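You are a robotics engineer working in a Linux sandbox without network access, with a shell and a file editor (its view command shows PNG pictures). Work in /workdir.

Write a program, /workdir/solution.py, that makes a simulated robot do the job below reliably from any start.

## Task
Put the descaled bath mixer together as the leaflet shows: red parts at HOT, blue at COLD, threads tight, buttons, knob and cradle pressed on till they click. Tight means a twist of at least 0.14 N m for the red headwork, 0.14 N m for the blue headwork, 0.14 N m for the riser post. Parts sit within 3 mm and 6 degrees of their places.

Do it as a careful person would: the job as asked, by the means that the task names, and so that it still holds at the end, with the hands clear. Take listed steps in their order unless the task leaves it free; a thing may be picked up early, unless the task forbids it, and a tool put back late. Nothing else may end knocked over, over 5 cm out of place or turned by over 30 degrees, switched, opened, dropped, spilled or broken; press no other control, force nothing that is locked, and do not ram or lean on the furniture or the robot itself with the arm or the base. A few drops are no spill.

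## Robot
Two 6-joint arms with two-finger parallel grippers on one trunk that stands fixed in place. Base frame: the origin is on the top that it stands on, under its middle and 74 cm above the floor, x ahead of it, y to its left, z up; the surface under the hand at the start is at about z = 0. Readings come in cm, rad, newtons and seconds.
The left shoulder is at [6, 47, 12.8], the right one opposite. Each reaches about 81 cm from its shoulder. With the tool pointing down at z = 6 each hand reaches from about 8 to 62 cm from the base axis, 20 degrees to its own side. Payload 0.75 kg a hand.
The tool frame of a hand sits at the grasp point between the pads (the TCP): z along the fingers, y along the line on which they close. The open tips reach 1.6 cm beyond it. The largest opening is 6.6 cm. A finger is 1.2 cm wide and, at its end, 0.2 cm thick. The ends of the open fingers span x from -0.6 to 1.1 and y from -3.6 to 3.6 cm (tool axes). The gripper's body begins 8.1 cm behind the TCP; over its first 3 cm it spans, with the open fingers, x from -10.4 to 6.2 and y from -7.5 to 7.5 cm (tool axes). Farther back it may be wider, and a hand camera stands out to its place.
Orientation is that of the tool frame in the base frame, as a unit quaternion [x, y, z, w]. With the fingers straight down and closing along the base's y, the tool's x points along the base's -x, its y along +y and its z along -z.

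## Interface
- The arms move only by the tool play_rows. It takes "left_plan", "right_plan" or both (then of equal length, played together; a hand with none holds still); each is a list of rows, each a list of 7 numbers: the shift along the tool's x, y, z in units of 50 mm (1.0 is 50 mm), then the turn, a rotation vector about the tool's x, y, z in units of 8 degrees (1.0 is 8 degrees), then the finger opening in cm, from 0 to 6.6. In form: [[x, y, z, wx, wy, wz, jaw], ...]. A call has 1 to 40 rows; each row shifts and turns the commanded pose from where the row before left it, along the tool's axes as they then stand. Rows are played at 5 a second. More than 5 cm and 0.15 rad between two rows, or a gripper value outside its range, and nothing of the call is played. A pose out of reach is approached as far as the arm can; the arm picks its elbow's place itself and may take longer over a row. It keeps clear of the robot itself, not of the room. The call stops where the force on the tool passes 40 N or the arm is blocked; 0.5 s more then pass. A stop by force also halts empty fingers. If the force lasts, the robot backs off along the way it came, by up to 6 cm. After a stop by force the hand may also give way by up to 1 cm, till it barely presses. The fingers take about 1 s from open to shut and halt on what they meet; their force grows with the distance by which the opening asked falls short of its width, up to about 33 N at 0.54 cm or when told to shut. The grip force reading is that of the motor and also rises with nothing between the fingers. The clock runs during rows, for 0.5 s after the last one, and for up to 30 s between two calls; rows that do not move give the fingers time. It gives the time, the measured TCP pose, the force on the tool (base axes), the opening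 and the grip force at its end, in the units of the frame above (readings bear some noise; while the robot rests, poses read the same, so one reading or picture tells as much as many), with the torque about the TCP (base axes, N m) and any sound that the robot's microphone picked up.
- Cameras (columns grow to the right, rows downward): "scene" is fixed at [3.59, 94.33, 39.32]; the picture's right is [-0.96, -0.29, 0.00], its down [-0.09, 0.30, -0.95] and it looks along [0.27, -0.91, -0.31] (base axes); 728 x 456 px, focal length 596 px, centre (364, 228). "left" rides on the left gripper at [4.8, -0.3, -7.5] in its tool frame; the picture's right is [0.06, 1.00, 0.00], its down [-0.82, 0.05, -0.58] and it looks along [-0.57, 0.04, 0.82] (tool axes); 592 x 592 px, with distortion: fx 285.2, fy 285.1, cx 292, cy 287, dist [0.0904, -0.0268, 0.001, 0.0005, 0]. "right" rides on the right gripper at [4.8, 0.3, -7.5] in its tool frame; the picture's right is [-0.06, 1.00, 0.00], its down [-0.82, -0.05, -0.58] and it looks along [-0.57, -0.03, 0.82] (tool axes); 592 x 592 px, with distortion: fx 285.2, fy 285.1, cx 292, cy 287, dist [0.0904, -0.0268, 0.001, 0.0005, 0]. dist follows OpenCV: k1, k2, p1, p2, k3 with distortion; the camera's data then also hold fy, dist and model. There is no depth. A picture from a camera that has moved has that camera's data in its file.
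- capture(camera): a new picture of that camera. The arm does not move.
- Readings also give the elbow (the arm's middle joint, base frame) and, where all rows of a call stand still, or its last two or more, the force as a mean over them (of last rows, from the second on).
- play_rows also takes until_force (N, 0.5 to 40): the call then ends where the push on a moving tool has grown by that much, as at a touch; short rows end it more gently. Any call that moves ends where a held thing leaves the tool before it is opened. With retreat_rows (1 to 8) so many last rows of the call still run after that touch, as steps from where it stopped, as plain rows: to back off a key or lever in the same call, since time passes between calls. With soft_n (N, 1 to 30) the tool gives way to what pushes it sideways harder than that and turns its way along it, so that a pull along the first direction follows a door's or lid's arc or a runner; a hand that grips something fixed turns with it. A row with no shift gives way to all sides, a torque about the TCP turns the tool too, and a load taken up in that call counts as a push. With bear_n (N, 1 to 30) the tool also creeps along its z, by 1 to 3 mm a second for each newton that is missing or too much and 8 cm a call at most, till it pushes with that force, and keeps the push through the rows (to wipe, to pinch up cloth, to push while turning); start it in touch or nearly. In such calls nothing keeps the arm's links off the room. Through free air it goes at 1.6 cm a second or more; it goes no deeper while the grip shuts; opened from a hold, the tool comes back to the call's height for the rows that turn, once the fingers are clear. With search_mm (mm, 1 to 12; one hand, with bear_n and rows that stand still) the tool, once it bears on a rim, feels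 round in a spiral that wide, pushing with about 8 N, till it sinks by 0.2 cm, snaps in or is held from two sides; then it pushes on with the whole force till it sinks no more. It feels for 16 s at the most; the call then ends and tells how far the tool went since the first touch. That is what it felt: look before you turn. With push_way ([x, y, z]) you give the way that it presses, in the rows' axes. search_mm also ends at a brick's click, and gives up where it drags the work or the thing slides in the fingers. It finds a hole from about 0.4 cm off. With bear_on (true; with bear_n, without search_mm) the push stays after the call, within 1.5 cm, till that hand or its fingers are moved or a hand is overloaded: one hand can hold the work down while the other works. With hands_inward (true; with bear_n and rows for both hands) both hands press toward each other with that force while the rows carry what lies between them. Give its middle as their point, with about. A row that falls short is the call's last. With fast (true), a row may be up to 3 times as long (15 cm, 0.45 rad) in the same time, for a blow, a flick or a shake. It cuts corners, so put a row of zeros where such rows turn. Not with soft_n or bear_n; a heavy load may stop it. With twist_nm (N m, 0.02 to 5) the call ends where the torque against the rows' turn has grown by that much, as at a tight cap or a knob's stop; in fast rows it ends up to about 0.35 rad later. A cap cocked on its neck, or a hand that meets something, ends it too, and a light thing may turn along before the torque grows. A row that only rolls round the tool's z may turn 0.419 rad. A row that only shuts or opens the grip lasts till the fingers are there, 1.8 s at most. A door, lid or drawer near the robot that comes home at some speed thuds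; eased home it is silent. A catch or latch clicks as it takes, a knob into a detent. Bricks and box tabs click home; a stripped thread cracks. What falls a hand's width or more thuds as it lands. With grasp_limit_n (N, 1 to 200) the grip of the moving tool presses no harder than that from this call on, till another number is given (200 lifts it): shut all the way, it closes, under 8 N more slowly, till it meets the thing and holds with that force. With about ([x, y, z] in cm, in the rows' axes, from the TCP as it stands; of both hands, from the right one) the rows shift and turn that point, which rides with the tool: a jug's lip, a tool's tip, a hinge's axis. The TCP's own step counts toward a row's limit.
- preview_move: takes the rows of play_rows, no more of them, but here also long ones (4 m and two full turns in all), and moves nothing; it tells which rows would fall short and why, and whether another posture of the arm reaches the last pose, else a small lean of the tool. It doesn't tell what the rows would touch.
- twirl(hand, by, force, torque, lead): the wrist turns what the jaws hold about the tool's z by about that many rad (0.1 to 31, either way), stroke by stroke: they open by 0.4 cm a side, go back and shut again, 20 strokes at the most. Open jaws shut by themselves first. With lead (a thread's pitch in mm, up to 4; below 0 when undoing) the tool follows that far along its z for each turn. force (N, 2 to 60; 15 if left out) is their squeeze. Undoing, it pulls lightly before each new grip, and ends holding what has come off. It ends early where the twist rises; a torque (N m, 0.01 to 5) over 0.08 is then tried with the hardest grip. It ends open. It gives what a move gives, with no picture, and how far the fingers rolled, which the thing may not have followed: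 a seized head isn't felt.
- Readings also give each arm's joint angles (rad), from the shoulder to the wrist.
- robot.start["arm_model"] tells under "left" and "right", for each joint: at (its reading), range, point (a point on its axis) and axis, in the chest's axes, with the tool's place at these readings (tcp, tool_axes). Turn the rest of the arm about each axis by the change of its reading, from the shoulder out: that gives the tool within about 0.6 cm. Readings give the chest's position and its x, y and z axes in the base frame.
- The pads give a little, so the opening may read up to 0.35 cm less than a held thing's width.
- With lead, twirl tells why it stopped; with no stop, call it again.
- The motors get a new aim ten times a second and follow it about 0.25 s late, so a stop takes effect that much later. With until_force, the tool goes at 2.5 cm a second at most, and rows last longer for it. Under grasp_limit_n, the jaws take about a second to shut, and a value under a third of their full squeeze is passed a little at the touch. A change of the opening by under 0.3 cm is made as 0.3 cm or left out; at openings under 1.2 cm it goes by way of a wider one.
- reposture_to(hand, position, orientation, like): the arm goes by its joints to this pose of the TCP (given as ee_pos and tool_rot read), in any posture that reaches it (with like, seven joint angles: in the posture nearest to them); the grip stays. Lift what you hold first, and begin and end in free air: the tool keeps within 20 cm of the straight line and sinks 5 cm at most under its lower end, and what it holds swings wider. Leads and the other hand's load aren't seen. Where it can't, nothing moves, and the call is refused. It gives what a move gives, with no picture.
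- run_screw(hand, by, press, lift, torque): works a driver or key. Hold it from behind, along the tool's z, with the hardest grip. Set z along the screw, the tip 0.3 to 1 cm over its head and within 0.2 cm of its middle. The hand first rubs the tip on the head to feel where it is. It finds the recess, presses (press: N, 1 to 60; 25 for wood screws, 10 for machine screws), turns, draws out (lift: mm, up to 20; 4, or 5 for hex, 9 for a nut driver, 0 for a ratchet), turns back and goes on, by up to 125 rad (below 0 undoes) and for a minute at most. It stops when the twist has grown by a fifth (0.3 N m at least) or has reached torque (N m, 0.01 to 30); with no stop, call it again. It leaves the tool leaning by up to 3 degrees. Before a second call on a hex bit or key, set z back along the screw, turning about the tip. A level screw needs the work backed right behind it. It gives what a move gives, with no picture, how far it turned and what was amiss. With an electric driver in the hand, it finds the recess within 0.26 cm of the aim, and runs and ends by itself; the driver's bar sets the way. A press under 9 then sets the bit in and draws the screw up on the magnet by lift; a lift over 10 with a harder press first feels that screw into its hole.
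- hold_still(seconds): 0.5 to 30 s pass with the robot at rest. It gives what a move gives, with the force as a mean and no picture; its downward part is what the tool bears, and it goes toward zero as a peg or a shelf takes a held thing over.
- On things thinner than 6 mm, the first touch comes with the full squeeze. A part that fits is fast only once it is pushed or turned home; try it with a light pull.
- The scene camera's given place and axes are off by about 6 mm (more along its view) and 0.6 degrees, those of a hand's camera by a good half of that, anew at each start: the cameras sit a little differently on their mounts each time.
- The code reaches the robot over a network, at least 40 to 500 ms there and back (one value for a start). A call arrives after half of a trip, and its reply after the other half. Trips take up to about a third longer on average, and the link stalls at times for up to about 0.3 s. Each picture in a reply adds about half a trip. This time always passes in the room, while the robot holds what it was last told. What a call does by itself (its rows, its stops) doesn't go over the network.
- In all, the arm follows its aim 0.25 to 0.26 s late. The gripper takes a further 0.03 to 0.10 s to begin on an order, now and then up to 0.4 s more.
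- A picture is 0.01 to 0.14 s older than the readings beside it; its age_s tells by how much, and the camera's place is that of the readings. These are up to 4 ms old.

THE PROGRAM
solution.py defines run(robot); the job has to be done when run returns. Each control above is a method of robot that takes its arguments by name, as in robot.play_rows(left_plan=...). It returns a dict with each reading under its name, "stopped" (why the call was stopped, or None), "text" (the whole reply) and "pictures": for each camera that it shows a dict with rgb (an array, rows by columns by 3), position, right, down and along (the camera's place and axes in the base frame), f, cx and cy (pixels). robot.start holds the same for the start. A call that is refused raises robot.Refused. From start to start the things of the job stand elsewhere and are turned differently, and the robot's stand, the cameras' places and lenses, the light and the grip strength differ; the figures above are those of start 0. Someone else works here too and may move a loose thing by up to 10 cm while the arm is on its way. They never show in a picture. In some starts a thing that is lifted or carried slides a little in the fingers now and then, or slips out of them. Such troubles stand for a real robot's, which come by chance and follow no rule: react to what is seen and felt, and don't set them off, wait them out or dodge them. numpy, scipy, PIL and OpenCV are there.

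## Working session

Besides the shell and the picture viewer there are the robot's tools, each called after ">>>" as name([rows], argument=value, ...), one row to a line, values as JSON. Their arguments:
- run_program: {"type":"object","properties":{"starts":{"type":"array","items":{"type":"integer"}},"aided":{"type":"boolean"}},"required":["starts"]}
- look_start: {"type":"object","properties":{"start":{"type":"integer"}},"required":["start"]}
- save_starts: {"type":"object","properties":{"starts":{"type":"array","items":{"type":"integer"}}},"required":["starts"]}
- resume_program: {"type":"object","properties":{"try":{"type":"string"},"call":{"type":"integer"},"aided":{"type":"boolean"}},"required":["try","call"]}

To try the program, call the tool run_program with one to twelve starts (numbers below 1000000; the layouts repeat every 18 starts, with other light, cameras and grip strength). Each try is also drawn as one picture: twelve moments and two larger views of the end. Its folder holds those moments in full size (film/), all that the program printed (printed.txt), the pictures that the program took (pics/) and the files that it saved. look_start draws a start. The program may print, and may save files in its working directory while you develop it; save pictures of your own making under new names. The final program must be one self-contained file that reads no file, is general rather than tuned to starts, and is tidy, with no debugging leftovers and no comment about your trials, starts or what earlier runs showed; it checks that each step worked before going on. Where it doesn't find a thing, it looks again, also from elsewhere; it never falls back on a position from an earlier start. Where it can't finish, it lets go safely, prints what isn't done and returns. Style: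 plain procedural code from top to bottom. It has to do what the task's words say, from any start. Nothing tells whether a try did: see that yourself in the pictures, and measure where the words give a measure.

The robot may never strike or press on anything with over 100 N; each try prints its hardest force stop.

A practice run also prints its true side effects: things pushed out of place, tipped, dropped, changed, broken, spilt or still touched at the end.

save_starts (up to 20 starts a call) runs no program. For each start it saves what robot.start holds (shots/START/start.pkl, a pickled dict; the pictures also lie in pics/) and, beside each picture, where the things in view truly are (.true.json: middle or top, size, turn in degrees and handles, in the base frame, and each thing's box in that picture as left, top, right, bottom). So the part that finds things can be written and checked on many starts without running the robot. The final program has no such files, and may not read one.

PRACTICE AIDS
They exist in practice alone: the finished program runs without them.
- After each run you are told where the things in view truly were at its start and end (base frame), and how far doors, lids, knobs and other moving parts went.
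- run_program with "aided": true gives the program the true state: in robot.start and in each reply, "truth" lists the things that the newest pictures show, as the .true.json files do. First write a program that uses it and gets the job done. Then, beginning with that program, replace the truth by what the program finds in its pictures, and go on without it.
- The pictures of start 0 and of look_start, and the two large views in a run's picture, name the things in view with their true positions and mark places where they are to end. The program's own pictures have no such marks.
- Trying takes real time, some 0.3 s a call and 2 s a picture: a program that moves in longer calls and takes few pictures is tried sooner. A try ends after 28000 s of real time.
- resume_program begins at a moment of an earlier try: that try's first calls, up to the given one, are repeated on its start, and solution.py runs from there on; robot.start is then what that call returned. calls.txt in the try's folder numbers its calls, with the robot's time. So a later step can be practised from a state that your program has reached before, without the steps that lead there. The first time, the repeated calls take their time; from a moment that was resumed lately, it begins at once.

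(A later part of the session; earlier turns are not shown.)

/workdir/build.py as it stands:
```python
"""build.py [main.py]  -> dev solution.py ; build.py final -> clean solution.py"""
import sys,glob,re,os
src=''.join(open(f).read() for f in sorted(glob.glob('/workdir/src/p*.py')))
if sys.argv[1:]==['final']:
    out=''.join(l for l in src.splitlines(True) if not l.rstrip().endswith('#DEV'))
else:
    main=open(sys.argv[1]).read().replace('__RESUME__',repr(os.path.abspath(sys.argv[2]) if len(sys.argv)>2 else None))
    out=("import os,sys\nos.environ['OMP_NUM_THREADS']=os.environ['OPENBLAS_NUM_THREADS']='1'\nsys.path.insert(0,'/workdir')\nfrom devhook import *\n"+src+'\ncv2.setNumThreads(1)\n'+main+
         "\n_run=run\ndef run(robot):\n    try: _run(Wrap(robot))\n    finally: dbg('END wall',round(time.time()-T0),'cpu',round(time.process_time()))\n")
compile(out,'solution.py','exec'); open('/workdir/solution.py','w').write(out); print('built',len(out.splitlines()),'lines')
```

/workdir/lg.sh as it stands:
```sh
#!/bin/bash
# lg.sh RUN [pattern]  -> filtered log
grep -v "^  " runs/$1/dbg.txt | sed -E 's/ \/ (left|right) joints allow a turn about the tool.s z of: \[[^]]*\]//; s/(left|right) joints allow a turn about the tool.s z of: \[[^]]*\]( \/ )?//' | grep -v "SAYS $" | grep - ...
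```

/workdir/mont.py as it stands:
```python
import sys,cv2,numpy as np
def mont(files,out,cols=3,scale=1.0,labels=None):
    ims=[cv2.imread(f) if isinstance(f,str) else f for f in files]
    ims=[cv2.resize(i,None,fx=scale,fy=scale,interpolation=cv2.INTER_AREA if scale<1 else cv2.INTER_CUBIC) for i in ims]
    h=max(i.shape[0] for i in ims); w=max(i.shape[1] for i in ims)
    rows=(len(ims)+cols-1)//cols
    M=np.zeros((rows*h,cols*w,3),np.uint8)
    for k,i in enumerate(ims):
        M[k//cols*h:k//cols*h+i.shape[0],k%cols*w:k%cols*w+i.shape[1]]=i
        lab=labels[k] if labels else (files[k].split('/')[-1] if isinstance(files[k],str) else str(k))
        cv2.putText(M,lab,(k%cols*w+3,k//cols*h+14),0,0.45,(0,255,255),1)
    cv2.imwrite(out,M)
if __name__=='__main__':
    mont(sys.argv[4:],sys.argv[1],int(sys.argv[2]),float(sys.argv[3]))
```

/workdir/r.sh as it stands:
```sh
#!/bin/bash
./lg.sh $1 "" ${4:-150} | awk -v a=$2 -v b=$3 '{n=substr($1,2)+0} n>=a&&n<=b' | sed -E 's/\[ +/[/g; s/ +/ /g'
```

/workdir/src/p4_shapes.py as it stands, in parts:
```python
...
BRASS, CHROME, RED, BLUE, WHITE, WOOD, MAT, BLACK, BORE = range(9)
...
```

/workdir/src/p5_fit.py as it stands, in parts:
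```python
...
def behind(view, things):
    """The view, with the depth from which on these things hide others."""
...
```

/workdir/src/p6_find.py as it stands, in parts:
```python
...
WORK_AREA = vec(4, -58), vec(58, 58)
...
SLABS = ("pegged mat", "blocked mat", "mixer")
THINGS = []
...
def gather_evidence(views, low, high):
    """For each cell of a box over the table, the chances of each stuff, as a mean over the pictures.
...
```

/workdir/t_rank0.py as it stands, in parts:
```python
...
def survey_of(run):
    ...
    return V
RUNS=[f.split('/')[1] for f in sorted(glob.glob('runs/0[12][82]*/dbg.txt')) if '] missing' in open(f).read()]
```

>>> run_program(starts=[250,251,252,253,254,255,256,257,258,259,260,261], aided=true)

```text
start 250: the program ran to its end; ended at 1525 s after 760 calls; force stops 1, the hardest at 40 N; side effects: none; picture: runs/029_start250/film.png
truly, at the start (base frame, cm): bath mixer body middle [32.4, -1.2, 4.6], turned -127.0 degrees; washer jumper middle [35.8, 33.2, 2.3], turned -166.0 degrees; bell shroud middle [29.3, 34.6, 2.4], turned -78.0 degrees; washer jumper middle [22.0, 30.0, 2.3], turned -78.0 degrees; bell shroud middle [30.7, 27.7, 2.4], turned -78.0 degrees; diverter piston middle [39.4, 39.6, 1.6], turned -178.0 degrees; cross handle middle [33.7, -22.2, 1.8], turned -78.0 degrees; cross handle middle [32.2, -31.3, 1.8], turned 177.0 degrees; shower handset middle [49.0, -26.8, 3.4], turned -78.0 degrees; red headwork middle [33.7, 39.7, 2.1], turned 150.0 degrees; red index button middle [23.0, 25.1, 1.5], turned -78.0 degrees; blue headwork middle [34.0, 22.5, 2.1], turned -170.0 degrees; blue index button middle [21.5, 16.1, 1.0], turned -25.0 degrees; diverter knob middle [29.5, 21.6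, 1.9], turned -78.0 degrees; riser post middle [40.3, -21.9, 6.2], turned -78.0 degrees; handset cradle middle [42.6, -33.1, 3.1], turned -78.0 degrees
truly, at the end (base frame, cm): bath mixer body middle [32.1, -1.0, 4.6], turned -127.0 degrees; bell shroud middle [28.7, -9.7, 10.1], turned 9.0 degrees; bell shroud middle [39.4, 4.7, 10.1], turned -32.0 degrees; cross handle middle [28.6, -9.6, 12.6], turned -125.0 degrees; cross handle middle [39.3, 4.8, 12.6], turned 143.0 degrees; shower handset middle [35.0, -1.1, 19.8], turned -127.0 degrees; red index button middle [39.4, 4.8, 14.3], turned -20.0 degrees; blue index button middle [28.6, -9.7, 14.3], turned -48.0 degrees; diverter knob middle [29.5, 0.9, 9.3], turned -97.0 degrees; riser post middle [34.0, -2.4, 13.6], turned -69.0 degrees; handset cradle middle [34.0, -2.4, 20.0], turned -126.0 degrees; valve parts board middle [29.8, 29.0, 1.0], turned -78.0 degrees; shower parts board middle [41.2, -27.9, 2.2], turned -79.0 degrees; orange towel middle [51.8, 48.2, 2.5], its own corners [[50.5, 56.2, 0.5], [42.6, 44.4, 1.5], [61.7, 45.1, 0.3], [47.3, 53.5, 5.4]], 24% lying open

start 251: the program ran to its end; ended at 1641 s after 739 calls; force stops 0; side effects: none; picture: runs/029_start251/film.png
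truly, at the start (base frame, cm): bath mixer body middle [38.0, 3.7, 4.6], turned -87.0 degrees; washer jumper middle [28.7, 38.3, 2.3], turned -87.0 degrees; bell shroud middle [34.8, 39.3, 2.4], turned 41.0 degrees; washer jumper middle [28.9, 33.8, 2.3], turned -87.0 degrees; bell shroud middle [34.5, 29.6, 2.4], turned -150.0 degrees; diverter piston middle [25.6, 43.6, 0.8], turned -178.0 degrees; cross handle middle [32.6, -21.1, 1.8], turned -89.0 degrees; cross handle middle [31.0, -30.8, 1.8], turned -88.0 degrees; shower handset middle [46.7, -28.5, 3.4], turned -89.0 degrees; red headwork middle [41.5, 41.3, 2.1], turned 152.0 degrees; red index button middle [29.2, 28.8, 1.5], turned -87.0 degrees; blue headwork middle [42.5, 23.3, 2.1], turned -149.0 degrees; blue index button middle [24.7, 21.8, 0.7], turned -59.0 degrees; diverter knob middle [34.2, 22.7, 1.9], turned 37.0 degrees; riser post middle [39.1, -22.0, 6.2], turned -89.0 degrees; handset cradle middle [39.3, -33.5, 3.1], turned -89.0 degrees
truly, at the end (base frame, cm): bath mixer body middle [37.6, 4.0, 4.6], turned -88.0 degrees; bell shroud middle [40.4, -4.9, 10.1], turned 89.0 degrees; bell shroud middle [39.6, 13.0, 10.1], turned -166.0 degrees; cross handle middle [40.3, -4.9, 12.6], turned 3.0 degrees; cross handle middle [39.6, 13.1, 12.6], turned 92.0 degrees; shower handset middle [39.9, 5.6, 19.8], turned -87.0 degrees; red index button middle [39.5, 13.1, 14.3], turned -92.0 degrees; blue index button middle [40.3, -4.9, 14.3], turned 51.0 degrees; diverter knob middle [34.3, 3.9, 9.3], turned 3.0 degrees; riser post middle [39.9, 4.1, 13.6], turned 142.0 degrees; handset cradle middle [39.9, 4.1, 20.0], turned -87.0 degrees; valve parts board middle [36.6, 31.7, 1.0], turned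 -87.0 degrees; shower parts board middle [39.1, -28.1, 2.2], turned -90.0 degrees; orange towel middle [61.2, 47.3, 2.5], its own corners [[61.1, 55.4, 0.5], [51.5, 45.0, 1.5], [70.5, 42.8, 0.3], [57.5, 53.2, 5.4]], 24% lying open

start 252: the program ran to its end; ended at 1756 s after 802 calls; force stops 0; side effects: none; picture: runs/029_start252/film.png
truly, at the start (base frame, cm): bath mixer body middle [33.8, 4.1, 4.6], turned -94.0 degrees; washer jumper middle [31.7, 36.3, 2.3], turned -176.0 degrees; bell shroud middle [47.2, 42.3, 2.0], turned -56.0 degrees; washer jumper middle [36.9, 40.8, 2.3], turned -4.0 degrees; bell shroud middle [42.0, 20.7, 2.2], turned 9.0 degrees; diverter piston middle [31.2, 25.8, 2.4], turned -102.0 degrees; cross handle middle [23.8, -20.8, 1.8], turned -172.0 degrees; cross handle middle [21.1, -31.8, 1.8], turned -76.0 degrees; shower handset middle [39.0, -26.5, 3.4], turned -94.0 degrees; red headwork middle [25.4, 43.2, 1.1], turned 128.0 degrees; red index button middle [26.2, 30.5, 1.5], turned 33.0 degrees; blue headwork middle [47.1, 34.9, 2.1], turned -26.0 degrees; blue index button middle [22.2, 12.6, 0.7], turned -145.0 degrees; diverter knob middle [35.9, 24.3, 1.9], turned 179.0 degrees; riser post middle [32.0, -19.4, 6.2], turned -94.0 degrees; handset cradle middle [31.2, -30.9, 3.1], turned -94.0 degrees
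truly, at the end (base frame, cm): bath mixer body middle [33.7, 4.1, 4.6], turned -94.0 degrees; bell shroud middle [35.4, -4.9, 10.1], turned -172.0 degrees; bell shroud middle [36.7, 13.0, 10.1], turned -112.0 degrees; cross handle middle [36.7, 13.0, 12.6], turned -93.0 degrees; cross handle middle [35.4, -5.0, 12.6], turned 86.0 degrees; shower handset middle [36.2, 5.6, 19.8], turned -94.0 degrees; red index button middle [36.7, 13.0, 14.3], turned 25.0 degrees; blue index button middle [35.4, -5.0, 14.3], turned -142.0 degrees; diverter knob middle [30.5, 4.4, 9.3], turned 174.0 degrees; riser post middle [36.0, 4.0, 13.6], turned -48.0 degrees; handset cradle middle [36.0, 4.0, 20.0], turned -94.0 degrees; valve parts board middle [35.7, 32.0, 1.0], turned -94.0 degrees; shower parts board middle [31.4, -25.5, 2.2], turned -94.0 degrees; yellow t-shirt middle [53.5, -40.5, 3.1], its own corners (two of the hem, then the upper outer ends) [[50.2, -41.4, 0.9], [52.7, -42.3, 0.1], [58.7, -49.5, 0.1], [51.4, -30.4, 0.2]], the middle of its top edge [57.9, -39.2, 0.2], 22% lying open

start 253: the program ran to its end; ended at 1688 s after 771 calls; force stops 0; side effects: none; picture: runs/029_start253/film.png
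truly, at the start (base frame, cm): bath mixer body middle [31.0, 1.8, 4.6], turned -80.0 degrees; washer jumper middle [28.9, 33.8, 2.3], turned -1.0 degrees; bell shroud middle [37.3, 31.8, 2.1], turned -161.0 degrees; washer jumper middle [12.0, 27.8, 0.6], turned -87.0 degrees; bell shroud middle [36.5, 22.8, 2.4], turned -154.0 degrees; diverter piston middle [29.2, 30.3, 2.4], turned -96.0 degrees; cross handle middle [28.7, -21.3, 1.8], turned -79.0 degrees; cross handle middle [25.7, -32.5, 1.3], turned -37.0 degrees; shower handset middle [43.9, -26.0, 3.4], turned -79.0 degrees; red headwork middle [25.2, 26.5, 2.1], turned 141.0 degrees; red index button middle [19.1, 25.6, 1.5], turned -80.0 degrees; blue headwork middle [33.8, 37.5, 2.1], turned -72.0 degrees; blue index button middle [21.7, 21.7, 1.5], turned 103.0 degrees; diverter knob middle [25.5, 22.0, 1.9], turned -80.0 degrees; riser post middle [35.5, -22.5, 2.1], turned 122.0 degrees; handset cradle middle [37.5, -32.3, 3.1], turned -79.0 degrees
truly, at the end (base frame, cm): bath mixer body middle [31.0, 1.9, 4.6], turned -80.0 degrees; bell shroud middle [34.9, -6.6, 10.1], turned 120.0 degrees; bell shroud middle [31.7, 11.1, 10.1], turned -127.0 degrees; cross handle middle [31.7, 11.1, 12.6], turned 101.0 degrees; cross handle middle [34.9, -6.5, 12.6], turned -78.0 degrees; shower handset middle [33.0, 3.7, 19.8], turned -80.0 degrees; red index button middle [31.7, 11.1, 14.3], turned -75.0 degrees; blue index button middle [34.9, -6.6, 14.3], turned 123.0 degrees; diverter knob middle [27.8, 1.3, 9.3], turned -61.0 degrees; riser post middle [33.3, 2.3, 13.6], turned -134.0 degrees; handset cradle middle [33.3, 2.3, 20.0], turned 101.0 degrees; valve parts board middle [26.0, 29.4,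 1.0], turned -80.0 degrees; shower parts board middle [36.0, -27.1, 2.2], turned -79.0 degrees; orange towel middle [48.4, 48.0, 2.5], its own corners [[47.3, 56.0, 0.5], [39.1, 44.4, 1.5], [58.2, 44.7, 0.3], [44.0, 53.4, 5.4]], 24% lying open

start 254: the program ran to its end; ended at 1242 s after 599 calls; force stops 0; side effects: none; picture: runs/029_start254/film.png
truly, at the start (base frame, cm): bath mixer body middle [27.8, -1.1, 4.6], turned 117.0 degrees; washer jumper middle [10.0, 22.6, 0.6], turned -71.0 degrees; bell shroud middle [20.6, 33.4, 2.4], turned -147.0 degrees; washer jumper middle [16.1, 25.6, 2.3], turned -76.0 degrees; bell shroud middle [23.4, 23.9, 2.4], turned 115.0 degrees; diverter piston middle [28.5, 35.2, 2.4], turned 140.0 degrees; cross handle middle [28.4, -25.8, 1.8], turned 162.0 degrees; cross handle middle [30.8, -39.4, 1.8], turned 155.0 degrees; shower handset middle [45.9, -29.8, 3.4], turned -76.0 degrees; red headwork middle [33.3, 33.6, 1.3], turned 40.0 degrees; red index button middle [13.7, 19.5, 1.1], turned -45.0 degrees; blue headwork middle [31.7, 25.5, 4.2], turned -76.0 degrees; blue index button middle [16.2, 14.4, 1.5], turned 90.0 degrees; diverter knob middle [24.1, 17.6, 1.9], turned -76.0 degrees; riser post middle [37.0, -25.3, 6.2], turned -76.0 degrees; handset cradle middle [39.9, -36.4, 3.1], turned -76.0 degrees
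truly, at the end (base frame, cm): bath mixer body middle [27.8, -1.1, 4.6], turned 117.0 degrees; bell shroud middle [21.6, 5.8, 10.1], turned -161.0 degrees; bell shroud middle [30.0, -10.2, 10.1], turned -166.0 degrees; diverter piston middle [25.7, -2.1, 8.8], turned 114.0 degrees; cross handle middle [21.6, 5.8, 12.6], turned -152.0 degrees; cross handle middle [30.0, -10.2, 12.6], turned -152.0 degrees; shower handset middle [26.4, -3.5, 19.8], turned 117.0 degrees; red index button middle [29.9, -10.2, 14.3], turned 54.0 degrees; blue index button middle [21.7, 5.8, 14.3], turned -139.0 degrees; diverter knob middle [30.8, 0.4, 9.3], turned -126.0 degrees; riser post middle [25.8, -2.2, 13.6], turned -41.0 degrees; handset cradle middle [25.8, -2.2, 20.0], turned 117.0 degrees; valve parts board middle [23.9, 25.1, 1.0], turned -75.0 degrees; orange towel middle [45.0, 45.3, 2.5], its own corners [[43.3, 53.2, 0.5], [36.0, 41.0, 1.5], [55.0, 42.7, 0.3], [40.2, 50.3, 5.4]], 24% lying open; shower parts board middle [38.5, -31.1, 2.2], turned -75.0 degrees

start 255: the program ran to its end; ended at 1328 s after 697 calls; force stops 0; side effects: none; picture: runs/029_start255/film.png
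truly, at the start (base frame, cm): bath mixer body middle [35.4, 1.7, 4.6], turned 105.0 degrees; washer jumper middle [12.2, 32.2, 1.7], turned 80.0 degrees; bell shroud middle [24.4, 35.1, 2.4], turned -75.0 degrees; washer jumper middle [28.1, 39.8, 2.3], turned 44.0 degrees; bell shroud middle [26.2, 28.3, 2.4], turned -75.0 degrees; diverter piston middle [32.4, 25.6, 2.4], turned -109.0 degrees; cross handle middle [32.5, -22.5, 1.8], turned -79.0 degrees; cross handle middle [34.1, -30.8, 1.8], turned -79.0 degrees; shower handset middle [47.7, -27.2, 3.4], turned -79.0 degrees; red headwork middle [17.9, 34.8, 2.1], turned -54.0 degrees; red index button middle [16.0, 25.7, 1.5], turned 135.0 degrees; blue headwork middle [33.1, 33.7, 1.8], turned -36.0 degrees; blue index button middle [20.2, 3.0, 0.7], turned -40.0 degrees; diverter knob middle [25.4, 22.2, 1.9], turned -75.0 degrees; riser post middle [39.1, -22.2, 6.2], turned -79.0 degrees; handset cradle middle [41.3, -33.5, 3.1], turned -79.0 degrees
truly, at the end (base frame, cm): bath mixer body middle [35.4, 1.7, 4.6], turned 105.0 degrees; bell shroud middle [30.9, 9.7, 10.1], turned -92.0 degrees; bell shroud middle [35.6, -7.5, 10.1], turned 175.0 degrees; cross handle middle [30.9, 9.8, 12.6], turned -76.0 degrees; cross handle middle [35.6, -7.5, 12.6], turned 14.0 degrees; shower handset middle [33.5, -0.2, 19.8], turned 105.0 degrees; red index button middle [35.5, -7.6, 14.3], turned -22.0 degrees; blue index button middle [30.9, 9.8, 14.3], turned 26.0 degrees; diverter knob middle [38.6, 2.6, 9.3], turned -121.0 degrees; riser post middle [33.2, 1.1, 13.6], turned 102.0 degrees; handset cradle middle [33.2, 1.1, 20.0], turned -74.0 degrees; valve parts board middle [25.3, 29.6, 1.0], turned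 -75.0 degrees; orange towel middle [46.1, 50.0, 2.5], its own corners [[44.3, 57.9, 0.5], [37.1, 45.7, 1.5], [56.1, 47.5, 0.3], [41.3, 55.0, 5.4]], 24% lying open; shower parts board middle [39.9, -28.2, 2.2], turned -79.0 degrees

start 256: the program ran to its end; ended at 1126 s after 582 calls; force stops 0; side effects: none; picture: runs/029_start256/film.png
truly, at the start (base frame, cm): bath mixer body middle [33.4, 2.5, 4.6], turned -76.0 degrees; washer jumper middle [16.0, 35.3, 2.3], turned 5.0 degrees; bell shroud middle [27.6, 35.7, 2.4], turned 133.0 degrees; washer jumper middle [16.3, 31.8, 2.3], turned 141.0 degrees; bell shroud middle [27.6, 28.3, 2.4], turned -76.0 degrees; diverter piston middle [32.3, 23.6, 2.4], turned -76.0 degrees; cross handle middle [30.8, -16.9, 1.8], turned 0.0 degrees; cross handle middle [36.0, -35.3, 1.8], turned 21.0 degrees; shower handset middle [48.2, -25.3, 3.4], turned -76.0 degrees; red headwork middle [34.8, 34.6, 2.1], turned -8.0 degrees; red index button middle [16.2, 24.3, 1.1], turned -92.0 degrees; blue headwork middle [35.6, 26.0, 2.1], turned -171.0 degrees; blue index button middle [17.5, 19.8, 1.1], turned 12.0 degrees; diverter knob middle [26.6, 22.2, 1.9], turned -76.0 degrees; riser post middle [39.3, -20.8, 6.2], turned -76.0 degrees; handset cradle middle [42.1, -31.9, 3.1], turned -76.0 degrees
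truly, at the end (base frame, cm): bath mixer body middle [33.3, 2.6, 4.6], turned -76.0 degrees; bell shroud middle [37.8, -5.5, 10.1], turned -169.0 degrees; bell shroud middle [33.3, 11.9, 10.1], turned -70.0 degrees; cross handle middle [37.7, -5.5, 12.6], turned 14.0 degrees; cross handle middle [33.4, 11.9, 12.6], turned -165.0 degrees; shower handset middle [35.2, 4.6, 19.8], turned -75.0 degrees; red index button middle [33.3, 11.9, 14.3], turned 23.0 degrees; blue index button middle [37.7, -5.5, 14.3], turned 118.0 degrees; diverter knob middle [30.1, 1.8, 9.3], turned -126.0 degrees; riser post middle [35.5, 3.2, 13.6], turned -44.0 degrees; handset cradle middle [35.5, 3.2, 20.0], turned -75.0 degrees; valve parts board middle [26.6, 29.7, 1.0], turned -76.0 degrees; orange towel middle [47.7, 49.8, 2.5], its own corners [[46.1, 57.6, 0.5], [38.7, 45.6, 1.5], [57.7, 47.1, 0.3], [43.0, 54.8, 5.4]], 24% lying open; shower parts board middle [40.5, -26.7, 2.2], turned -76.0 degrees

start 257: the program ran to its end; ended at 1440 s after 733 calls; force stops 0; side effects: none; picture: runs/029_start257/film.png
truly, at the start (base frame, cm): bath mixer body middle [33.0, 1.3, 4.6], turned -95.0 degrees; washer jumper middle [26.0, 37.7, 2.3], turned -26.0 degrees; bell shroud middle [34.9, 39.0, 2.4], turned -179.0 degrees; washer jumper middle [34.3, 33.3, 2.3], turned -47.0 degrees; bell shroud middle [35.7, 27.6, 2.4], turned -95.0 degrees; diverter piston middle [41.2, 19.9, 2.4], turned 96.0 degrees; cross handle middle [24.7, -21.1, 1.8], turned -95.0 degrees; cross handle middle [18.2, -33.5, 1.1], turned -65.0 degrees; shower handset middle [38.0, -29.8, 3.4], turned -95.0 degrees; red headwork middle [40.8, 37.3, 2.1], turned -23.0 degrees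; red index button middle [22.8, 22.0, 0.7], turned 101.0 degrees; blue headwork middle [26.0, 31.3, 2.1], turned -142.0 degrees; blue index button middle [22.5, 12.7, 0.7], turned 72.0 degrees; diverter knob middle [32.9, 22.2, 1.9], turned -95.0 degrees; riser post middle [33.1, -16.2, 2.6], turned -41.0 degrees; handset cradle middle [30.2, -34.1, 3.1], turned -95.0 degrees
truly, at the end (base frame, cm): bath mixer body middle [33.0, 1.3, 4.6], turned -95.0 degrees; bell shroud middle [34.6, -8.0, 10.1], turned -138.0 degrees; bell shroud middle [36.1, 10.0, 10.1], turned -108.0 degrees; cross handle middle [36.0, 10.0, 12.6], turned -4.0 degrees; cross handle middle [34.6, -7.9, 12.6], turned -4.0 degrees; shower handset middle [35.4, 2.5, 19.8], turned -94.0 degrees; red index button middle [36.0, 10.0, 14.3], turned 59.0 degrees; blue index button middle [34.5, -7.9, 14.3], turned -7.0 degrees; diverter knob middle [29.7, 1.5, 9.3], turned -115.0 degrees; riser post middle [35.3, 1.1, 13.6], turned -172.0 degrees; handset cradle middle [35.3, 1.1, 20.0], turned -94.0 degrees; shower parts board middle [30.6, -28.6, 2.2], turned -95.0 degrees; valve parts board middle [35.1, 28.8, 1.0], turned -95.0 degrees; yellow t-shirt middle [52.0, -43.5, 3.1], its own corners (two of the hem, then the upper outer ends) [[48.8, -44.4, 0.9], [51.3, -45.3, 0.1], [57.2, -52.6, 0.1], [50.1, -33.4, 0.2]], the middle of its top edge [56.6, -42.2, 0.2], 22% lying open

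start 258: the program ran to its end; ended at 881 s after 290 calls; force stops 0; side effects: none; picture: runs/029_start258/film.png
truly, at the start (base frame, cm): bath mixer body middle [24.8, 1.1, 4.6], turned -165.0 degrees; washer jumper middle [22.4, 39.4, 0.6], turned 8.0 degrees; bell shroud middle [31.3, 28.8, 2.4], turned -156.0 degrees; washer jumper middle [25.4, 31.5, 2.3], turned 158.0 degrees; bell shroud middle [18.2, 28.6, 2.1], turned 39.0 degrees; diverter piston middle [38.3, 25.9, 2.4], turned -162.0 degrees; cross handle middle [24.1, -24.5, 1.8], turned 0.0 degrees; cross handle middle [21.4, -34.0, 1.8], turned 100.0 degrees; shower handset middle [37.6, -32.9, 3.4], turned -90.0 degrees; red headwork middle [37.4, 31.7, 4.2], turned -90.0 degrees; red index button middle [23.1, 22.2, 1.5], turned 134.0 degrees; blue headwork middle [38.2, 18.9, 2.1], turned 53.0 degrees; blue index button middle [17.9, 16.8, 1.0], turned 88.0 degrees; diverter knob middle [28.1, 19.0, 1.9], turned -90.0 degrees; riser post middle [30.0, -26.4, 6.2], turned -90.0 degrees; handset cradle middle [30.1, -37.9, 3.1], turned -90.0 degrees
truly, at the end (base frame, cm): bath mixer body middle [24.8, 1.1, 4.6], turned -165.0 degrees; washer jumper middle [22.4, 39.4, 0.6], turned 8.0 degrees; bell shroud middle [31.3, 28.8, 2.4], turned -156.0 degrees; washer jumper middle [34.1, 1.1, 8.4], turned 32.0 degrees; bell shroud middle [18.2, 28.6, 2.1], turned 39.0 degrees; diverter piston middle [25.4, -1.1, 8.8], turned 168.0 degrees; cross handle middle [24.1, -24.5, 1.8], turned 0.0 degrees; cross handle middle [21.4, -34.0, 1.8], turned 100.0 degrees; shower handset middle [37.6, -32.9, 3.4], turned -90.0 degrees; red headwork middle [37.4, 31.7, 4.2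], turned -90.0 degrees; red index button middle [23.1, 22.2, 1.5], turned 134.0 degrees; blue headwork middle [38.2, 18.9, 2.1], turned 54.0 degrees; blue index button middle [17.9, 16.8, 1.0], turned 88.0 degrees; diverter knob middle [28.1, 19.0, 1.9], turned -90.0 degrees; riser post middle [30.0, -26.4, 6.2], turned -90.0 degrees; handset cradle middle [30.1, -37.9, 3.1], turned -90.0 degrees
Not done (the jumper is not where it was): jumper, red headwork, blue headwork, shroud, shroud, handle, handle, knob, red button, handle, blue button, handle, riser, cradle, handset

start 259: the program ran to its end; ended at 1142 s after 578 calls; force stops 0; side effects: none; picture: runs/029_start259/film.png
truly, at the start (base frame, cm): bath mixer body middle [35.9, -2.9, 4.6], turned -82.0 degrees; washer jumper middle [33.0, 28.4, 2.3], turned -173.0 degrees; bell shroud middle [36.9, 36.8, 2.1], turned 97.0 degrees; washer jumper middle [21.6, 26.1, 2.3], turned -149.0 degrees; bell shroud middle [38.4, 30.1, 2.4], turned 131.0 degrees; diverter piston middle [18.2, 32.6, 0.8], turned 100.0 degrees; cross handle middle [34.0, -20.7, 1.4], turned -84.0 degrees; cross handle middle [33.2, -35.3, 1.8], turned -87.0 degrees; shower handset middle [47.2, -33.6, 3.4], turned -87.0 degrees; red headwork middle [41.3, 19.9, 2.1], turned 120.0 degrees; red index button middle [25.1, 21.4, 1.5], turned -82.0 degrees; blue headwork middle [25.8, 32.3, 2.1], turned 98.0 degrees; blue index button middle [21.5, 8.7, 0.7], turned -112.0 degrees; diverter knob middle [32.1, 19.7, 1.9], turned 26.0 degrees; riser post middle [30.2, -29.7, 1.8], turned -167.0 degrees; handset cradle middle [39.9, -38.9, 3.1], turned -87.0 degrees
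truly, at the end (base frame, cm): bath mixer body middle [35.6, -2.9, 4.6], turned -82.0 degrees; bell shroud middle [39.2, -11.4, 10.1], turned -65.0 degrees; bell shroud middle [36.6, 6.3, 10.1], turned 109.0 degrees; diverter piston middle [37.9, -2.5, 8.8], turned 76.0 degrees; cross handle middle [39.2, -11.4, 12.6], turned -171.0 degrees; cross handle middle [36.6, 6.4, 12.6], turned 9.0 degrees; shower handset middle [37.7, -0.9, 19.8], turned -82.0 degrees; red index button middle [36.6, 6.4, 14.3], turned -83.0 degrees; blue headwork middle [39.1, -11.5, 11.1], turned 145.0 degrees; blue index button middle [39.1, -11.5, 14.3], turned -150.0 degrees; diverter knob middle [32.3, -3.3, 9.3], turned -5.0 degrees; riser post middle [37.9, -2.6, 13.6], turned 148.0 degrees; handset cradle middle [37.9, -2.6, 20.0], turned -82.0 degrees; shower parts board middle [39.4, -33.4, 2.2], turned -87.0 degrees; valve parts board middle [32.2, 24.9, 1.0], turned -82.0 degrees; orange towel middle [55.4, 42.5, 2.5], its own corners [[54.6, 50.6, 0.5], [45.9, 39.4, 1.5], [65.0, 38.8, 0.3], [51.2, 48.1, 5.4]], 24% lying open

start 260: the program ran to its end; ended at 1156 s after 559 calls; force stops 0; side effects: none; picture: runs/029_start260/film.png
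truly, at the start (base frame, cm): bath mixer body middle [27.7, 4.2, 4.6], turned -16.0 degrees; washer jumper middle [40.4, 42.4, 2.3], turned -74.0 degrees; bell shroud middle [26.9, 45.2, 2.0], turned -53.0 degrees; washer jumper middle [36.4, 36.5, 2.3], turned -147.0 degrees; bell shroud middle [34.0, 32.0, 2.4], turned -93.0 degrees; diverter piston middle [39.9, 28.8, 2.4], turned 132.0 degrees; cross handle middle [22.7, -15.3, 1.8], turned -100.0 degrees; cross handle middle [21.2, -23.6, 1.8], turned -100.0 degrees; shower handset middle [35.1, -25.2, 3.4], turned -100.0 degrees; red headwork middle [45.2, 39.9, 2.1], turned 33.0 degrees; red index button middle [27.4, 29.9, 1.5], turned -73.0 degrees; blue headwork middle [22.3, 35.3, 2.1], turned 175.0 degrees; blue index button middle [20.6, 27.3, 0.7], turned -73.0 degrees; diverter knob middle [31.2, 26.4, 1.9], turned -93.0 degrees; riser post middle [28.9, -17.4, 6.2], turned -100.0 degrees; handset cradle middle [26.8, -28.7, 3.1], turned -100.0 degrees
truly, at the end (base frame, cm): bath mixer body middle [27.7, 4.3, 4.6], turned -16.0 degrees; bell shroud middle [37.0, 4.0, 10.1], turned 135.0 degrees; bell shroud middle [19.7, 9.0, 10.1], turned -140.0 degrees; cross handle middle [19.7, 9.0, 12.6], turned 74.0 degrees; cross handle middle [37.0, 4.0, 12.6], turned -17.0 degrees; shower handset middle [26.8, 7.0, 19.8], turned -16.0 degrees; red index button middle [19.7, 9.0, 14.3], turned -99.0 degrees; blue index button middle [37.0, 4.1, 14.3], turned 14.0 degrees; diverter knob middle [26.8, 1.1, 9.3], turned -120.0 degrees; riser post middle [28.3, 6.5, 13.6], turned -136.0 degrees; handset cradle middle [28.3, 6.5, 20.0], turned -16.0 degrees; valve parts board middle [33.5, 33.5, 1.0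], turned -93.0 degrees; shower parts board middle [27.7, -23.4, 2.2], turned -100.0 degrees; yellow t-shirt middle [51.8, -38.9, 3.1], its own corners (two of the hem, then the upper outer ends) [[48.6, -39.8, 0.9], [51.1, -40.6, 0.1], [57.1, -47.8, 0.1], [49.7, -28.7, 0.2]], the middle of its top edge [56.3, -37.5, 0.2], 22% lying open; orange towel middle [59.6, 46.3, 2.4], its own corners [[60.5, 54.4, 0.6], [49.8, 45.0, 1.5], [68.4, 40.8, 0.3], [56.7, 52.6, 5.3]], 24% lying open

start 261: the program ran to its end; ended at 1602 s after 705 calls; force stops 0; side effects: none; picture: runs/029_start261/film.png
truly, at the start (base frame, cm): bath mixer body middle [30.3, 2.1, 4.6], turned -85.0 degrees; washer jumper middle [36.3, 31.6, 2.3], turned -98.0 degrees; bell shroud middle [17.4, 37.1, 2.4], turned -29.0 degrees; washer jumper middle [23.3, 37.1, 2.3], turned -65.0 degrees; bell shroud middle [25.8, 21.9, 2.4], turned -87.0 degrees; diverter piston middle [29.1, 30.0, 2.4], turned -69.0 degrees; cross handle middle [24.2, -21.5, 1.8], turned 13.0 degrees; cross handle middle [25.2, -30.1, 1.8], turned 2.0 degrees; shower handset middle [40.5, -27.7, 3.4], turned -85.0 degrees; red headwork middle [37.8, 37.6, 2.1], turned -18.0 degrees; red index button middle [20.5, 26.8, 1.5], turned -85.0 degrees; blue headwork middle [37.0, 24.2, 2.1], turned -166.0 degrees; blue index button middle [20.2, 21.7, 1.5], turned -31.0 degrees; diverter knob middle [31.8, 17.5, 1.0], turned -167.0 degrees; riser post middle [33.0, -16.6, 1.7], turned -33.0 degrees; handset cradle middle [33.5, -33.3, 3.1], turned -85.0 degrees
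truly, at the end (base frame, cm): bath mixer body middle [30.3, 2.1, 4.6], turned -85.0 degrees; bell shroud middle [33.5, -6.7, 10.1], turned 173.0 degrees; bell shroud middle [31.8, 11.3, 10.1], turned -115.0 degrees; cross handle middle [31.8, 11.3, 12.6], turned 96.0 degrees; cross handle middle [33.4, -6.7, 12.6], turned 6.0 degrees; shower handset middle [32.4, 3.7, 19.8], turned -85.0 degrees; red index button middle [31.7, 11.3, 14.3], turned -79.0 degrees; blue index button middle [33.4, -6.6, 14.3], turned 173.0 degrees; diverter knob middle [27.0, 1.8, 9.3], turned -12.0 degrees; riser post middle [32.6, 2.3, 13.6], turned -171.0 degrees; handset cradle middle [32.6, 2.3, 20.0], turned -84.0 degrees; valve parts board middle [27.8, 29.9, 1.0], turned -85.0 degrees; shower parts board middle [32.7, -27.8, 2.2], turned -85.0 degrees; orange towel middle [51.7, 46.5, 2.5], its own corners [[51.3, 54.6, 0.5], [42.2, 43.8, 1.5], [61.2, 42.3, 0.3], [47.8, 52.3, 5.4]], 24% lying open; yellow t-shirt middle [56.7, -38.9, 3.1], its own corners (two of the hem, then the upper outer ends) [[53.6, -40.3, 0.9], [56.2, -40.7, 0.1], [63.3, -46.9, 0.1], [53.1, -29.2, 0.2]], the middle of its top edge [60.9, -36.8, 0.2], 22% lying open
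```

```bash
cd /workdir && python3 build.py final && cmp solution.py old/final_027.py && ./r.sh 029_start258 55 135 190 | head -110
```

```text
built 2372 lines
[58 154s] TRUE seated piston [-0.01 -0.02 7.2 ] tilt 0 yaw -27 mixer [24.8, 1.1, 4.6] -165
[58 154s] mixer [0.19 -0.18 -0.25 0.01 0.01 -0.01] 0.7
[58 154s] part piston [-0.47 1.48 0.84 1.39 0.56 -0.59] [0.76 1. 1. ]
[58 154s] seat? [0.01 -0.15 0.08] [1.51 -0. ]
[58 154s] DONE 1 None
[58 154s] PLAN jumper 0.873 jumper direct right (1, 0, 10) [43.26 -38.24 2.29]
[61 180s] part jumper [1.86 0.78 -0.19 1.6 -7.12 0.32] [0.43 1. 1. ]
[61 180s] TRUE take jumper [-8.45 -31.51 0.8 ] tilt 0 yaw -37 mixer [24.8, 1.1, 4.6] -165
[64 186s] at part [-1.35 0.01 -0.21] [0.2 0.1 -2.5]
[65 188s] opening 0
[66 189s] SETBACK the fingers did not shut on the part
[75 209s] AGAIN jumper 4 [0.21 -0.11 0.47] [0.54 1. 4. ]
[75 209s] FOUND jumper [43.38 -38.25 2.58] 21.3 0.543
[75 209s] PLAN jumper 0.891 jumper direct right (1, 0, 10) [43.38 -38.25 2.58]
[77 237s] part jumper [-0.83 0.43 0.01 -0.25 -0.57 -0.08] [0.43 1. 1. ]
[77 237s] TRUE take jumper [-8.45 -31.51 0.8 ] tilt 0 yaw -37 mixer [24.8, 1.1, 4.6] -165
[79 241s] at part [0.36 0.2 -0.25] [0.8 0.3 1.8]
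[80 243s] opening 0
[81 244s] SETBACK the fingers did not shut on the part
[90 263s] AGAIN jumper 4 [0.05 -0.06 0.13] [0.52 1. 4. ]
[90 263s] FOUND jumper [43.38 -38.29 2.31] 15.2 0.535
[90 263s] PLAN jumper 0.973 jumper direct left (1, 0, 10) [25.47 31.51 2.3 ]
[93 291s] part jumper [0.43 -0.85 0.02 0.03 0.4 -0.64] [0.71 1. 1. ]
[93 291s] TRUE take jumper [-8.45 -31.51 0.8 ] tilt 0 yaw -37 mixer [24.8, 1.1, 4.6] -165
[95 296s] at part [-0.68 0.41 0.89] [0.6 0.5 2.5]
[96 297s] opening 0.45
[99 305s] held [-0.82 0.13 -0.34 -0.35 -3. -0.69] [0.71 0.71 9.02] [0]
[99 305s] mixer [-0.74 0.8 0.42 -0.12 0.37 0.1 ] 0.66
[100 308s] bring 2.50 [-2.06 -0.24 3.27] [3.2 -7.4 0.9]
[101 308s] held [1.25 -0.32 -3.3 0.47 0.49 1.12] [0.58 0.54 8.04] [24]
[101 308s] mixer [-0.12 -0.24 -0.21 -0.02 -0.16 0.02] 0.637
[102 311s] bring 1.92 [0.09 0.7 -0.93] [0.2 -0.4 2.3]
[103 313s] bring 1.12 [0.32 0.07 0.74] [1. -1.6 2.1]
[104 315s] bring 0.52 [0.35 -0.21 -0.01] [0. -0.6 1.4]
[108 320s] TRUE seated jumper [-8.98 0.11 6.9 ] tilt 0 yaw -163 mixer [24.8, 1.1, 4.6] -165
[108 320s] mixer [0.12 -0.16 0.2 -0.18 0.04 -0.1 ] 0.65
[108 320s] part jumper [0.13 0.02 0.06 0.71 -0.93 -0.52] [0.62 0.57 1. ]
[108 320s] seat? [-0.01 0. 0.01] [1.17 -0. ]
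[108 320s] DONE 2 None
[108 320s] PLAN jumper 0.956 jumper direct right (1, 0, 10) [43.38 -38.29 2.31]
[111 340s] part jumper [-0.68 1.85 -0.21 3.27 -8.12 -1.17] [0.45 1. 1. ]
[111 340s] TRUE take jumper [-8.98 0.11 6.9 ] tilt 0 yaw -163 mixer [24.8, 1.1, 4.6] -165
[114 346s] at part [0.01 -0.87 -1.78] [-0.2 -0.6 -3.2]
[115 348s] opening 0
[116 349s] SETBACK the fingers did not shut on the part
[125 369s] AGAIN jumper 4 [0.29 -0.14 0.23] [0.57 1. 4. ]
[125 369s] FOUND jumper [43.49 -38.27 2.61] 5.21 0.566
[125 369s] PLAN jumper 0.722 jumper direct right (1, 0, 10) [43.49 -38.27 2.61]
[127 388s] part jumper [2.27 -1.27 0.15 -4.83 1.35 -1.78] [0.48 1. 1. ]
[127 388s] TRUE take jumper [-8.98 0.11 6.9 ] tilt 0 yaw -163 mixer [24.8, 1.1, 4.6] -165
[129 393s] at part [-0.19 -0.33 0.26] [1.1 -0.3 1.4]
[130 394s] opening 0
[131 396s] SETBACK the fingers did not shut on the part
```

```bash
cd /workdir && for s in 250 251 252 253 254 255 256 257 259 260 261; do echo "== $s"; ./lg.sh 029_start$s "TEST|SETBACK|SHOVE|REPLAN|stopped.*(force|blocked)|FOUND (mixer|piston|knob|shroud|blue button|red|jumper)" 150 | head -22; done
```

```text
== 250
[38 66s] TEST ('rear', 0, (-5, 26, 0), 90)
[38 66s] TEST plan 1.93
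[115 277s] FOUND piston [-4.98 26.12  0.65] 90.5 0.595
[204 464s] FOUND red headwork [39.05  4.61 11.75] 0.538 0.695
[271 593s] stopped stopped in row 3 (left hand): the force on the tool passed its limit at 40 N (the readings are from after the stop); the commanded 
[271 593s] SETBACK stopped in row 3 (left hand): the force on the tool passed its limit at 40 N (the readings are from after the stop); the commanded 
[272 595s] REPLAN 2.6 True
[365 760s] SETBACK stopped in row 6 (left hand): the held thing left the tool; the commanded pose is now the measured one
[374 777s] FOUND shroud [32.48 29.99  2.54] 0.299 0.619
[558 1103s] SETBACK the riser is not where it was
== 251
[147 364s] FOUND red headwork [39.65 12.48 11.69] 0.299 0.688
== 252
[84 196s] FOUND jumper [37.39 12.51  8.84] 0.164 0.643
[333 680s] SETBACK the shroud is not where it was
[341 697s] FOUND shroud [48.19 41.7   1.1 ] 14.4 0.462
[372 786s] FOUND shroud [35.91 -5.38 10.14] 0.247 0.709
[451 985s] SETBACK the part has moved in the fingers
[451 985s] REPLAN 23.6 False
[477 1052s] SETBACK the part has moved in the fingers
[478 1055s] REPLAN 22.3 False
== 253
[101 251s] FOUND jumper [13.84  0.83  1.65] 1.25 0.742
[122 303s] SETBACK the red headwork is not where it was
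[130 318s] FOUND red headwork [31.63 27.31  2.12] 90.1 0.652
[388 819s] TEST ('rear', 9, (-3, -14, 0), 90)
[388 819s] TEST plan 6.65
[464 999s] FOUND knob [ -2.28 -30.61   1.35] 90.8 0.582
[524 1130s] SETBACK the part has moved in the fingers
[524 1130s] REPLAN 1.35 False
[541 1174s] FOUND blue button [13.92  0.27  0.87] 3.29 0.698
== 254
[101 258s] FOUND jumper [13.99 -0.45  1.65] 0.874 0.679
== 255
[129 262s] SETBACK the mixer is not where it was
[138 286s] FOUND mixer [34.51  1.47  5.19] 0.168 0.658
[259 501s] TEST ('rear', 5, (2, 16, 0), 0)
[259 501s] TEST plan 0.0823
[334 665s] FOUND shroud [ 1.97 15.89  1.52] 0.671 0.64
[521 993s] SETBACK the blue button is not where it was
[529 1007s] FOUND blue button [22.47  7.77  0.86] 2.25 0.714
== 256
[45 111s] SETBACK the fingers did not shut on the part
[55 128s] FOUND piston [29.16 24.13  2.65] 0.832 0.637
== 257
[118 243s] SETBACK stopped in row 5 (left hand): the held thing left the tool; the commanded pose is now the measured one
[127 258s] FOUND red headwork [40.44 37.42  2.28] 100 0.74
[448 854s] TEST ('mixer', 12)
[459 882s] SETBACK the mixer is not where it was
[467 900s] FOUND mixer [33.92  1.05  7.56] 0.253 0.647
[467 900s] REPLAN 0.514 True
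== 259
[284 572s] TEST ('mixer', 7)
[317 650s] SETBACK the mixer is not where it was
[325 668s] FOUND mixer [37.82 -2.28  7.34] 0.227 0.647
[325 668s] REPLAN 0.0755 True
== 260
[41 109s] SETBACK the piston is not where it was
[49 124s] FOUND piston [34.68 27.6   2.51] 0.221 0.716
== 261
[400 884s] FOUND knob [13.91  0.07  1.28] 86.1 0.617
[458 995s] TEST ('rear', 12, (-4, 30, 0), 0)
[458 995s] TEST plan 0.0952
[533 1176s] FOUND blue button [-3.98 29.8   0.9 ] 4.34 0.636
```

```bash
cd /workdir && grep "guess jumper" runs/029_start258/dbg.txt | head -30 | cut -c1-130; python3 mont.py v/a.png 3 0.8 runs/029_start258/s0061_part.jpg runs/029_start258/s0077_part.jpg runs/029_start258/im0061_r.png
```

```text
  [38 84s] guess jumper [25.46 31.51  2.4 ] 0.728 [0.73 1.   5.  ] False
  [38 84s] guess jumper [38.35 25.98  2.95] 0.582 [0.58 1.   5.  ] True
  [38 84s] guess jumper [ 46.3  -48.03   2.06] 0.357 [0.39 0.92 5.  ] False
  [38 84s] guess jumper [ 38.18 -42.13   3.95] 0.468 [0.47 1.   5.  ] False
  [38 84s] guess jumper [ 46.3  -48.03   2.06] 0.357 [0.39 0.92 5.  ] False
  [38 84s] guess jumper [ 43.24 -38.21   2.38] 0.567 [0.57 1.   5.  ] False
  [38 84s] guess jumper [ 46.13 -43.24   0.06] 0.448 [0.46 0.97 5.  ] False
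  [38 84s] guess jumper [ 48.   -35.22   0.31] 0.4 [0.4 1.  5. ] False
  [38 84s] guess jumper [ 46.55 -49.09   2.28] 0.343 [0.37 0.93 5.  ] False
  [38 84s] guess jumper [ 43.36 -38.21   2.34] 0.553 [0.55 1.   5.  ] False
  [38 84s] guess jumper [ 46.3  -48.03   2.06] 0.357 [0.39 0.92 5.  ] False
  [38 84s] guess jumper [ 43.24 -38.21   2.38] 0.567 [0.57 1.   5.  ] False
  [38 84s] guess jumper [25.47 31.51  2.41] 0.729 [0.73 1.   7.  ] True
  [38 84s] guess jumper [38.35 25.98  2.95] 0.582 [0.58 1.   5.  ] True
  [38 84s] guess jumper [ 43.24 -38.21   2.38] 0.567 [0.57 1.   5.  ] True
  [38 84s] guess jumper [ 43.36 -38.21   2.34] 0.553 [0.55 1.   5.  ] True
  [38 84s] guess jumper [ 43.26 -38.24   2.29] 0.526 [ 0.53  1.   10.  ] True
  [38 84s] guess jumper [ 38.18 -42.13   3.95] 0.468 [0.47 1.   5.  ] False
  [38 84s] guess jumper [ 46.13 -43.24   0.06] 0.448 [0.46 0.97 5.  ] False
  [38 84s] guess jumper [ 48.   -35.22   0.31] 0.4 [0.4 1.  5. ] False
  [38 84s] guess jumper [ 46.3  -48.03   2.06] 0.357 [0.39 0.92 5.  ] False
  [38 84s] guess jumper [ 46.3  -48.03   2.06] 0.357 [0.39 0.92 5.  ] False
  [38 84s] guess jumper [ 46.3  -48.03   2.06] 0.357 [0.39 0.92 5.  ] False
  [38 84s] guess jumper [ 46.55 -49.09   2.28] 0.343 [0.37 0.93 5.  ] False
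  [75 209s] guess jumper [ 45.58 -41.48   1.15] 0.44 [0.44 1.   4.  ] False
  [75 209s] guess jumper [ 48.87 -34.37   0.34] 0.402 [0.4 1.  4. ] False
  [75 209s] guess jumper [ 45.62 -41.44   1.33] 0.441 [0.44 1.   4.  ] False
  [75 209s] guess jumper [ 45.58 -41.48   1.15] 0.44 [0.44 1.   4.  ] False
  [75 209s] guess jumper [ 48.87 -34.37   0.34] 0.402 [0.4 1.  4. ] False
  [75 209s] guess jumper [ 45.62 -41.44   1.33] 0.441 [0.44 1.   4.  ] False
```

View /workdir/v/a.png

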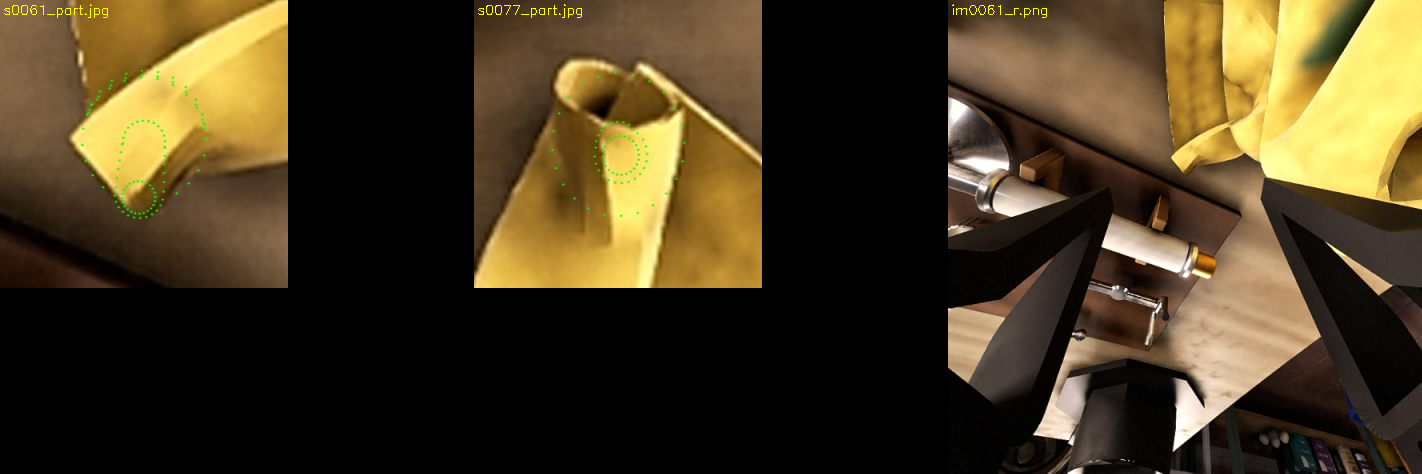

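```bash
cd /workdir && sed -i "s#runs/0\[12\]\[82\]\*/dbg.txt#runs/0[12][829]*/dbg.txt#" t_rank0.py && cat > t_tmp.py <<'EOF'
from t_rank0 import *
ims=[]
for run in ('029_start258','029_start252','029_start260','029_start255','022_start218','022_start223'):
    V=survey_of(run); THINGS[:]=[t for t in THINGS if t['kind'] in SLABS+('arm','leaflet')]
    vol,plane=gather_evidence([behind(v,THINGS) for v in V],*WORK_AREA)
    im=vol[:8][...,[BLUE,BRASS,RED]].max(0)
    vivid=np.float32(im.max(-1))
    wide=cv2.dilate(np.uint8(cv2.blur(vivid,(21,21))>170),np.ones((35,35),np.uint8))
    im=cv2.resize(im,None,fx=2,fy=2); c,_=cv2.findContours(cv2.resize(wide,None,fx=2,fy=2),cv2.RETR_LIST,cv2.CHAIN_APPROX_NONE); cv2.drawContours(im,c,-1,(255,255,255),1)
    b=cv2.blur(vivid,(21,21)); print(run,b[plane[...,0]<40].max(),b[plane[...,1]<-25].max(),b[plane[...,1]>25].max())
    ims.append(im[::-1,::-1].copy())
mont(ims,'v/a.png',2)
EOF
python3 t_tmp.py
```

```text
029_start258 67.23356 239.04535 195.0204
029_start252 78.433105 243.62585 90.39909
029_start260 65.82539 244.04082 169.36961
029_start255 90.44671 168.08163 170.53969
022_start218 95.63039 97.834465 148.68254
022_start223 63.45125 172.54875 169.10658
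```

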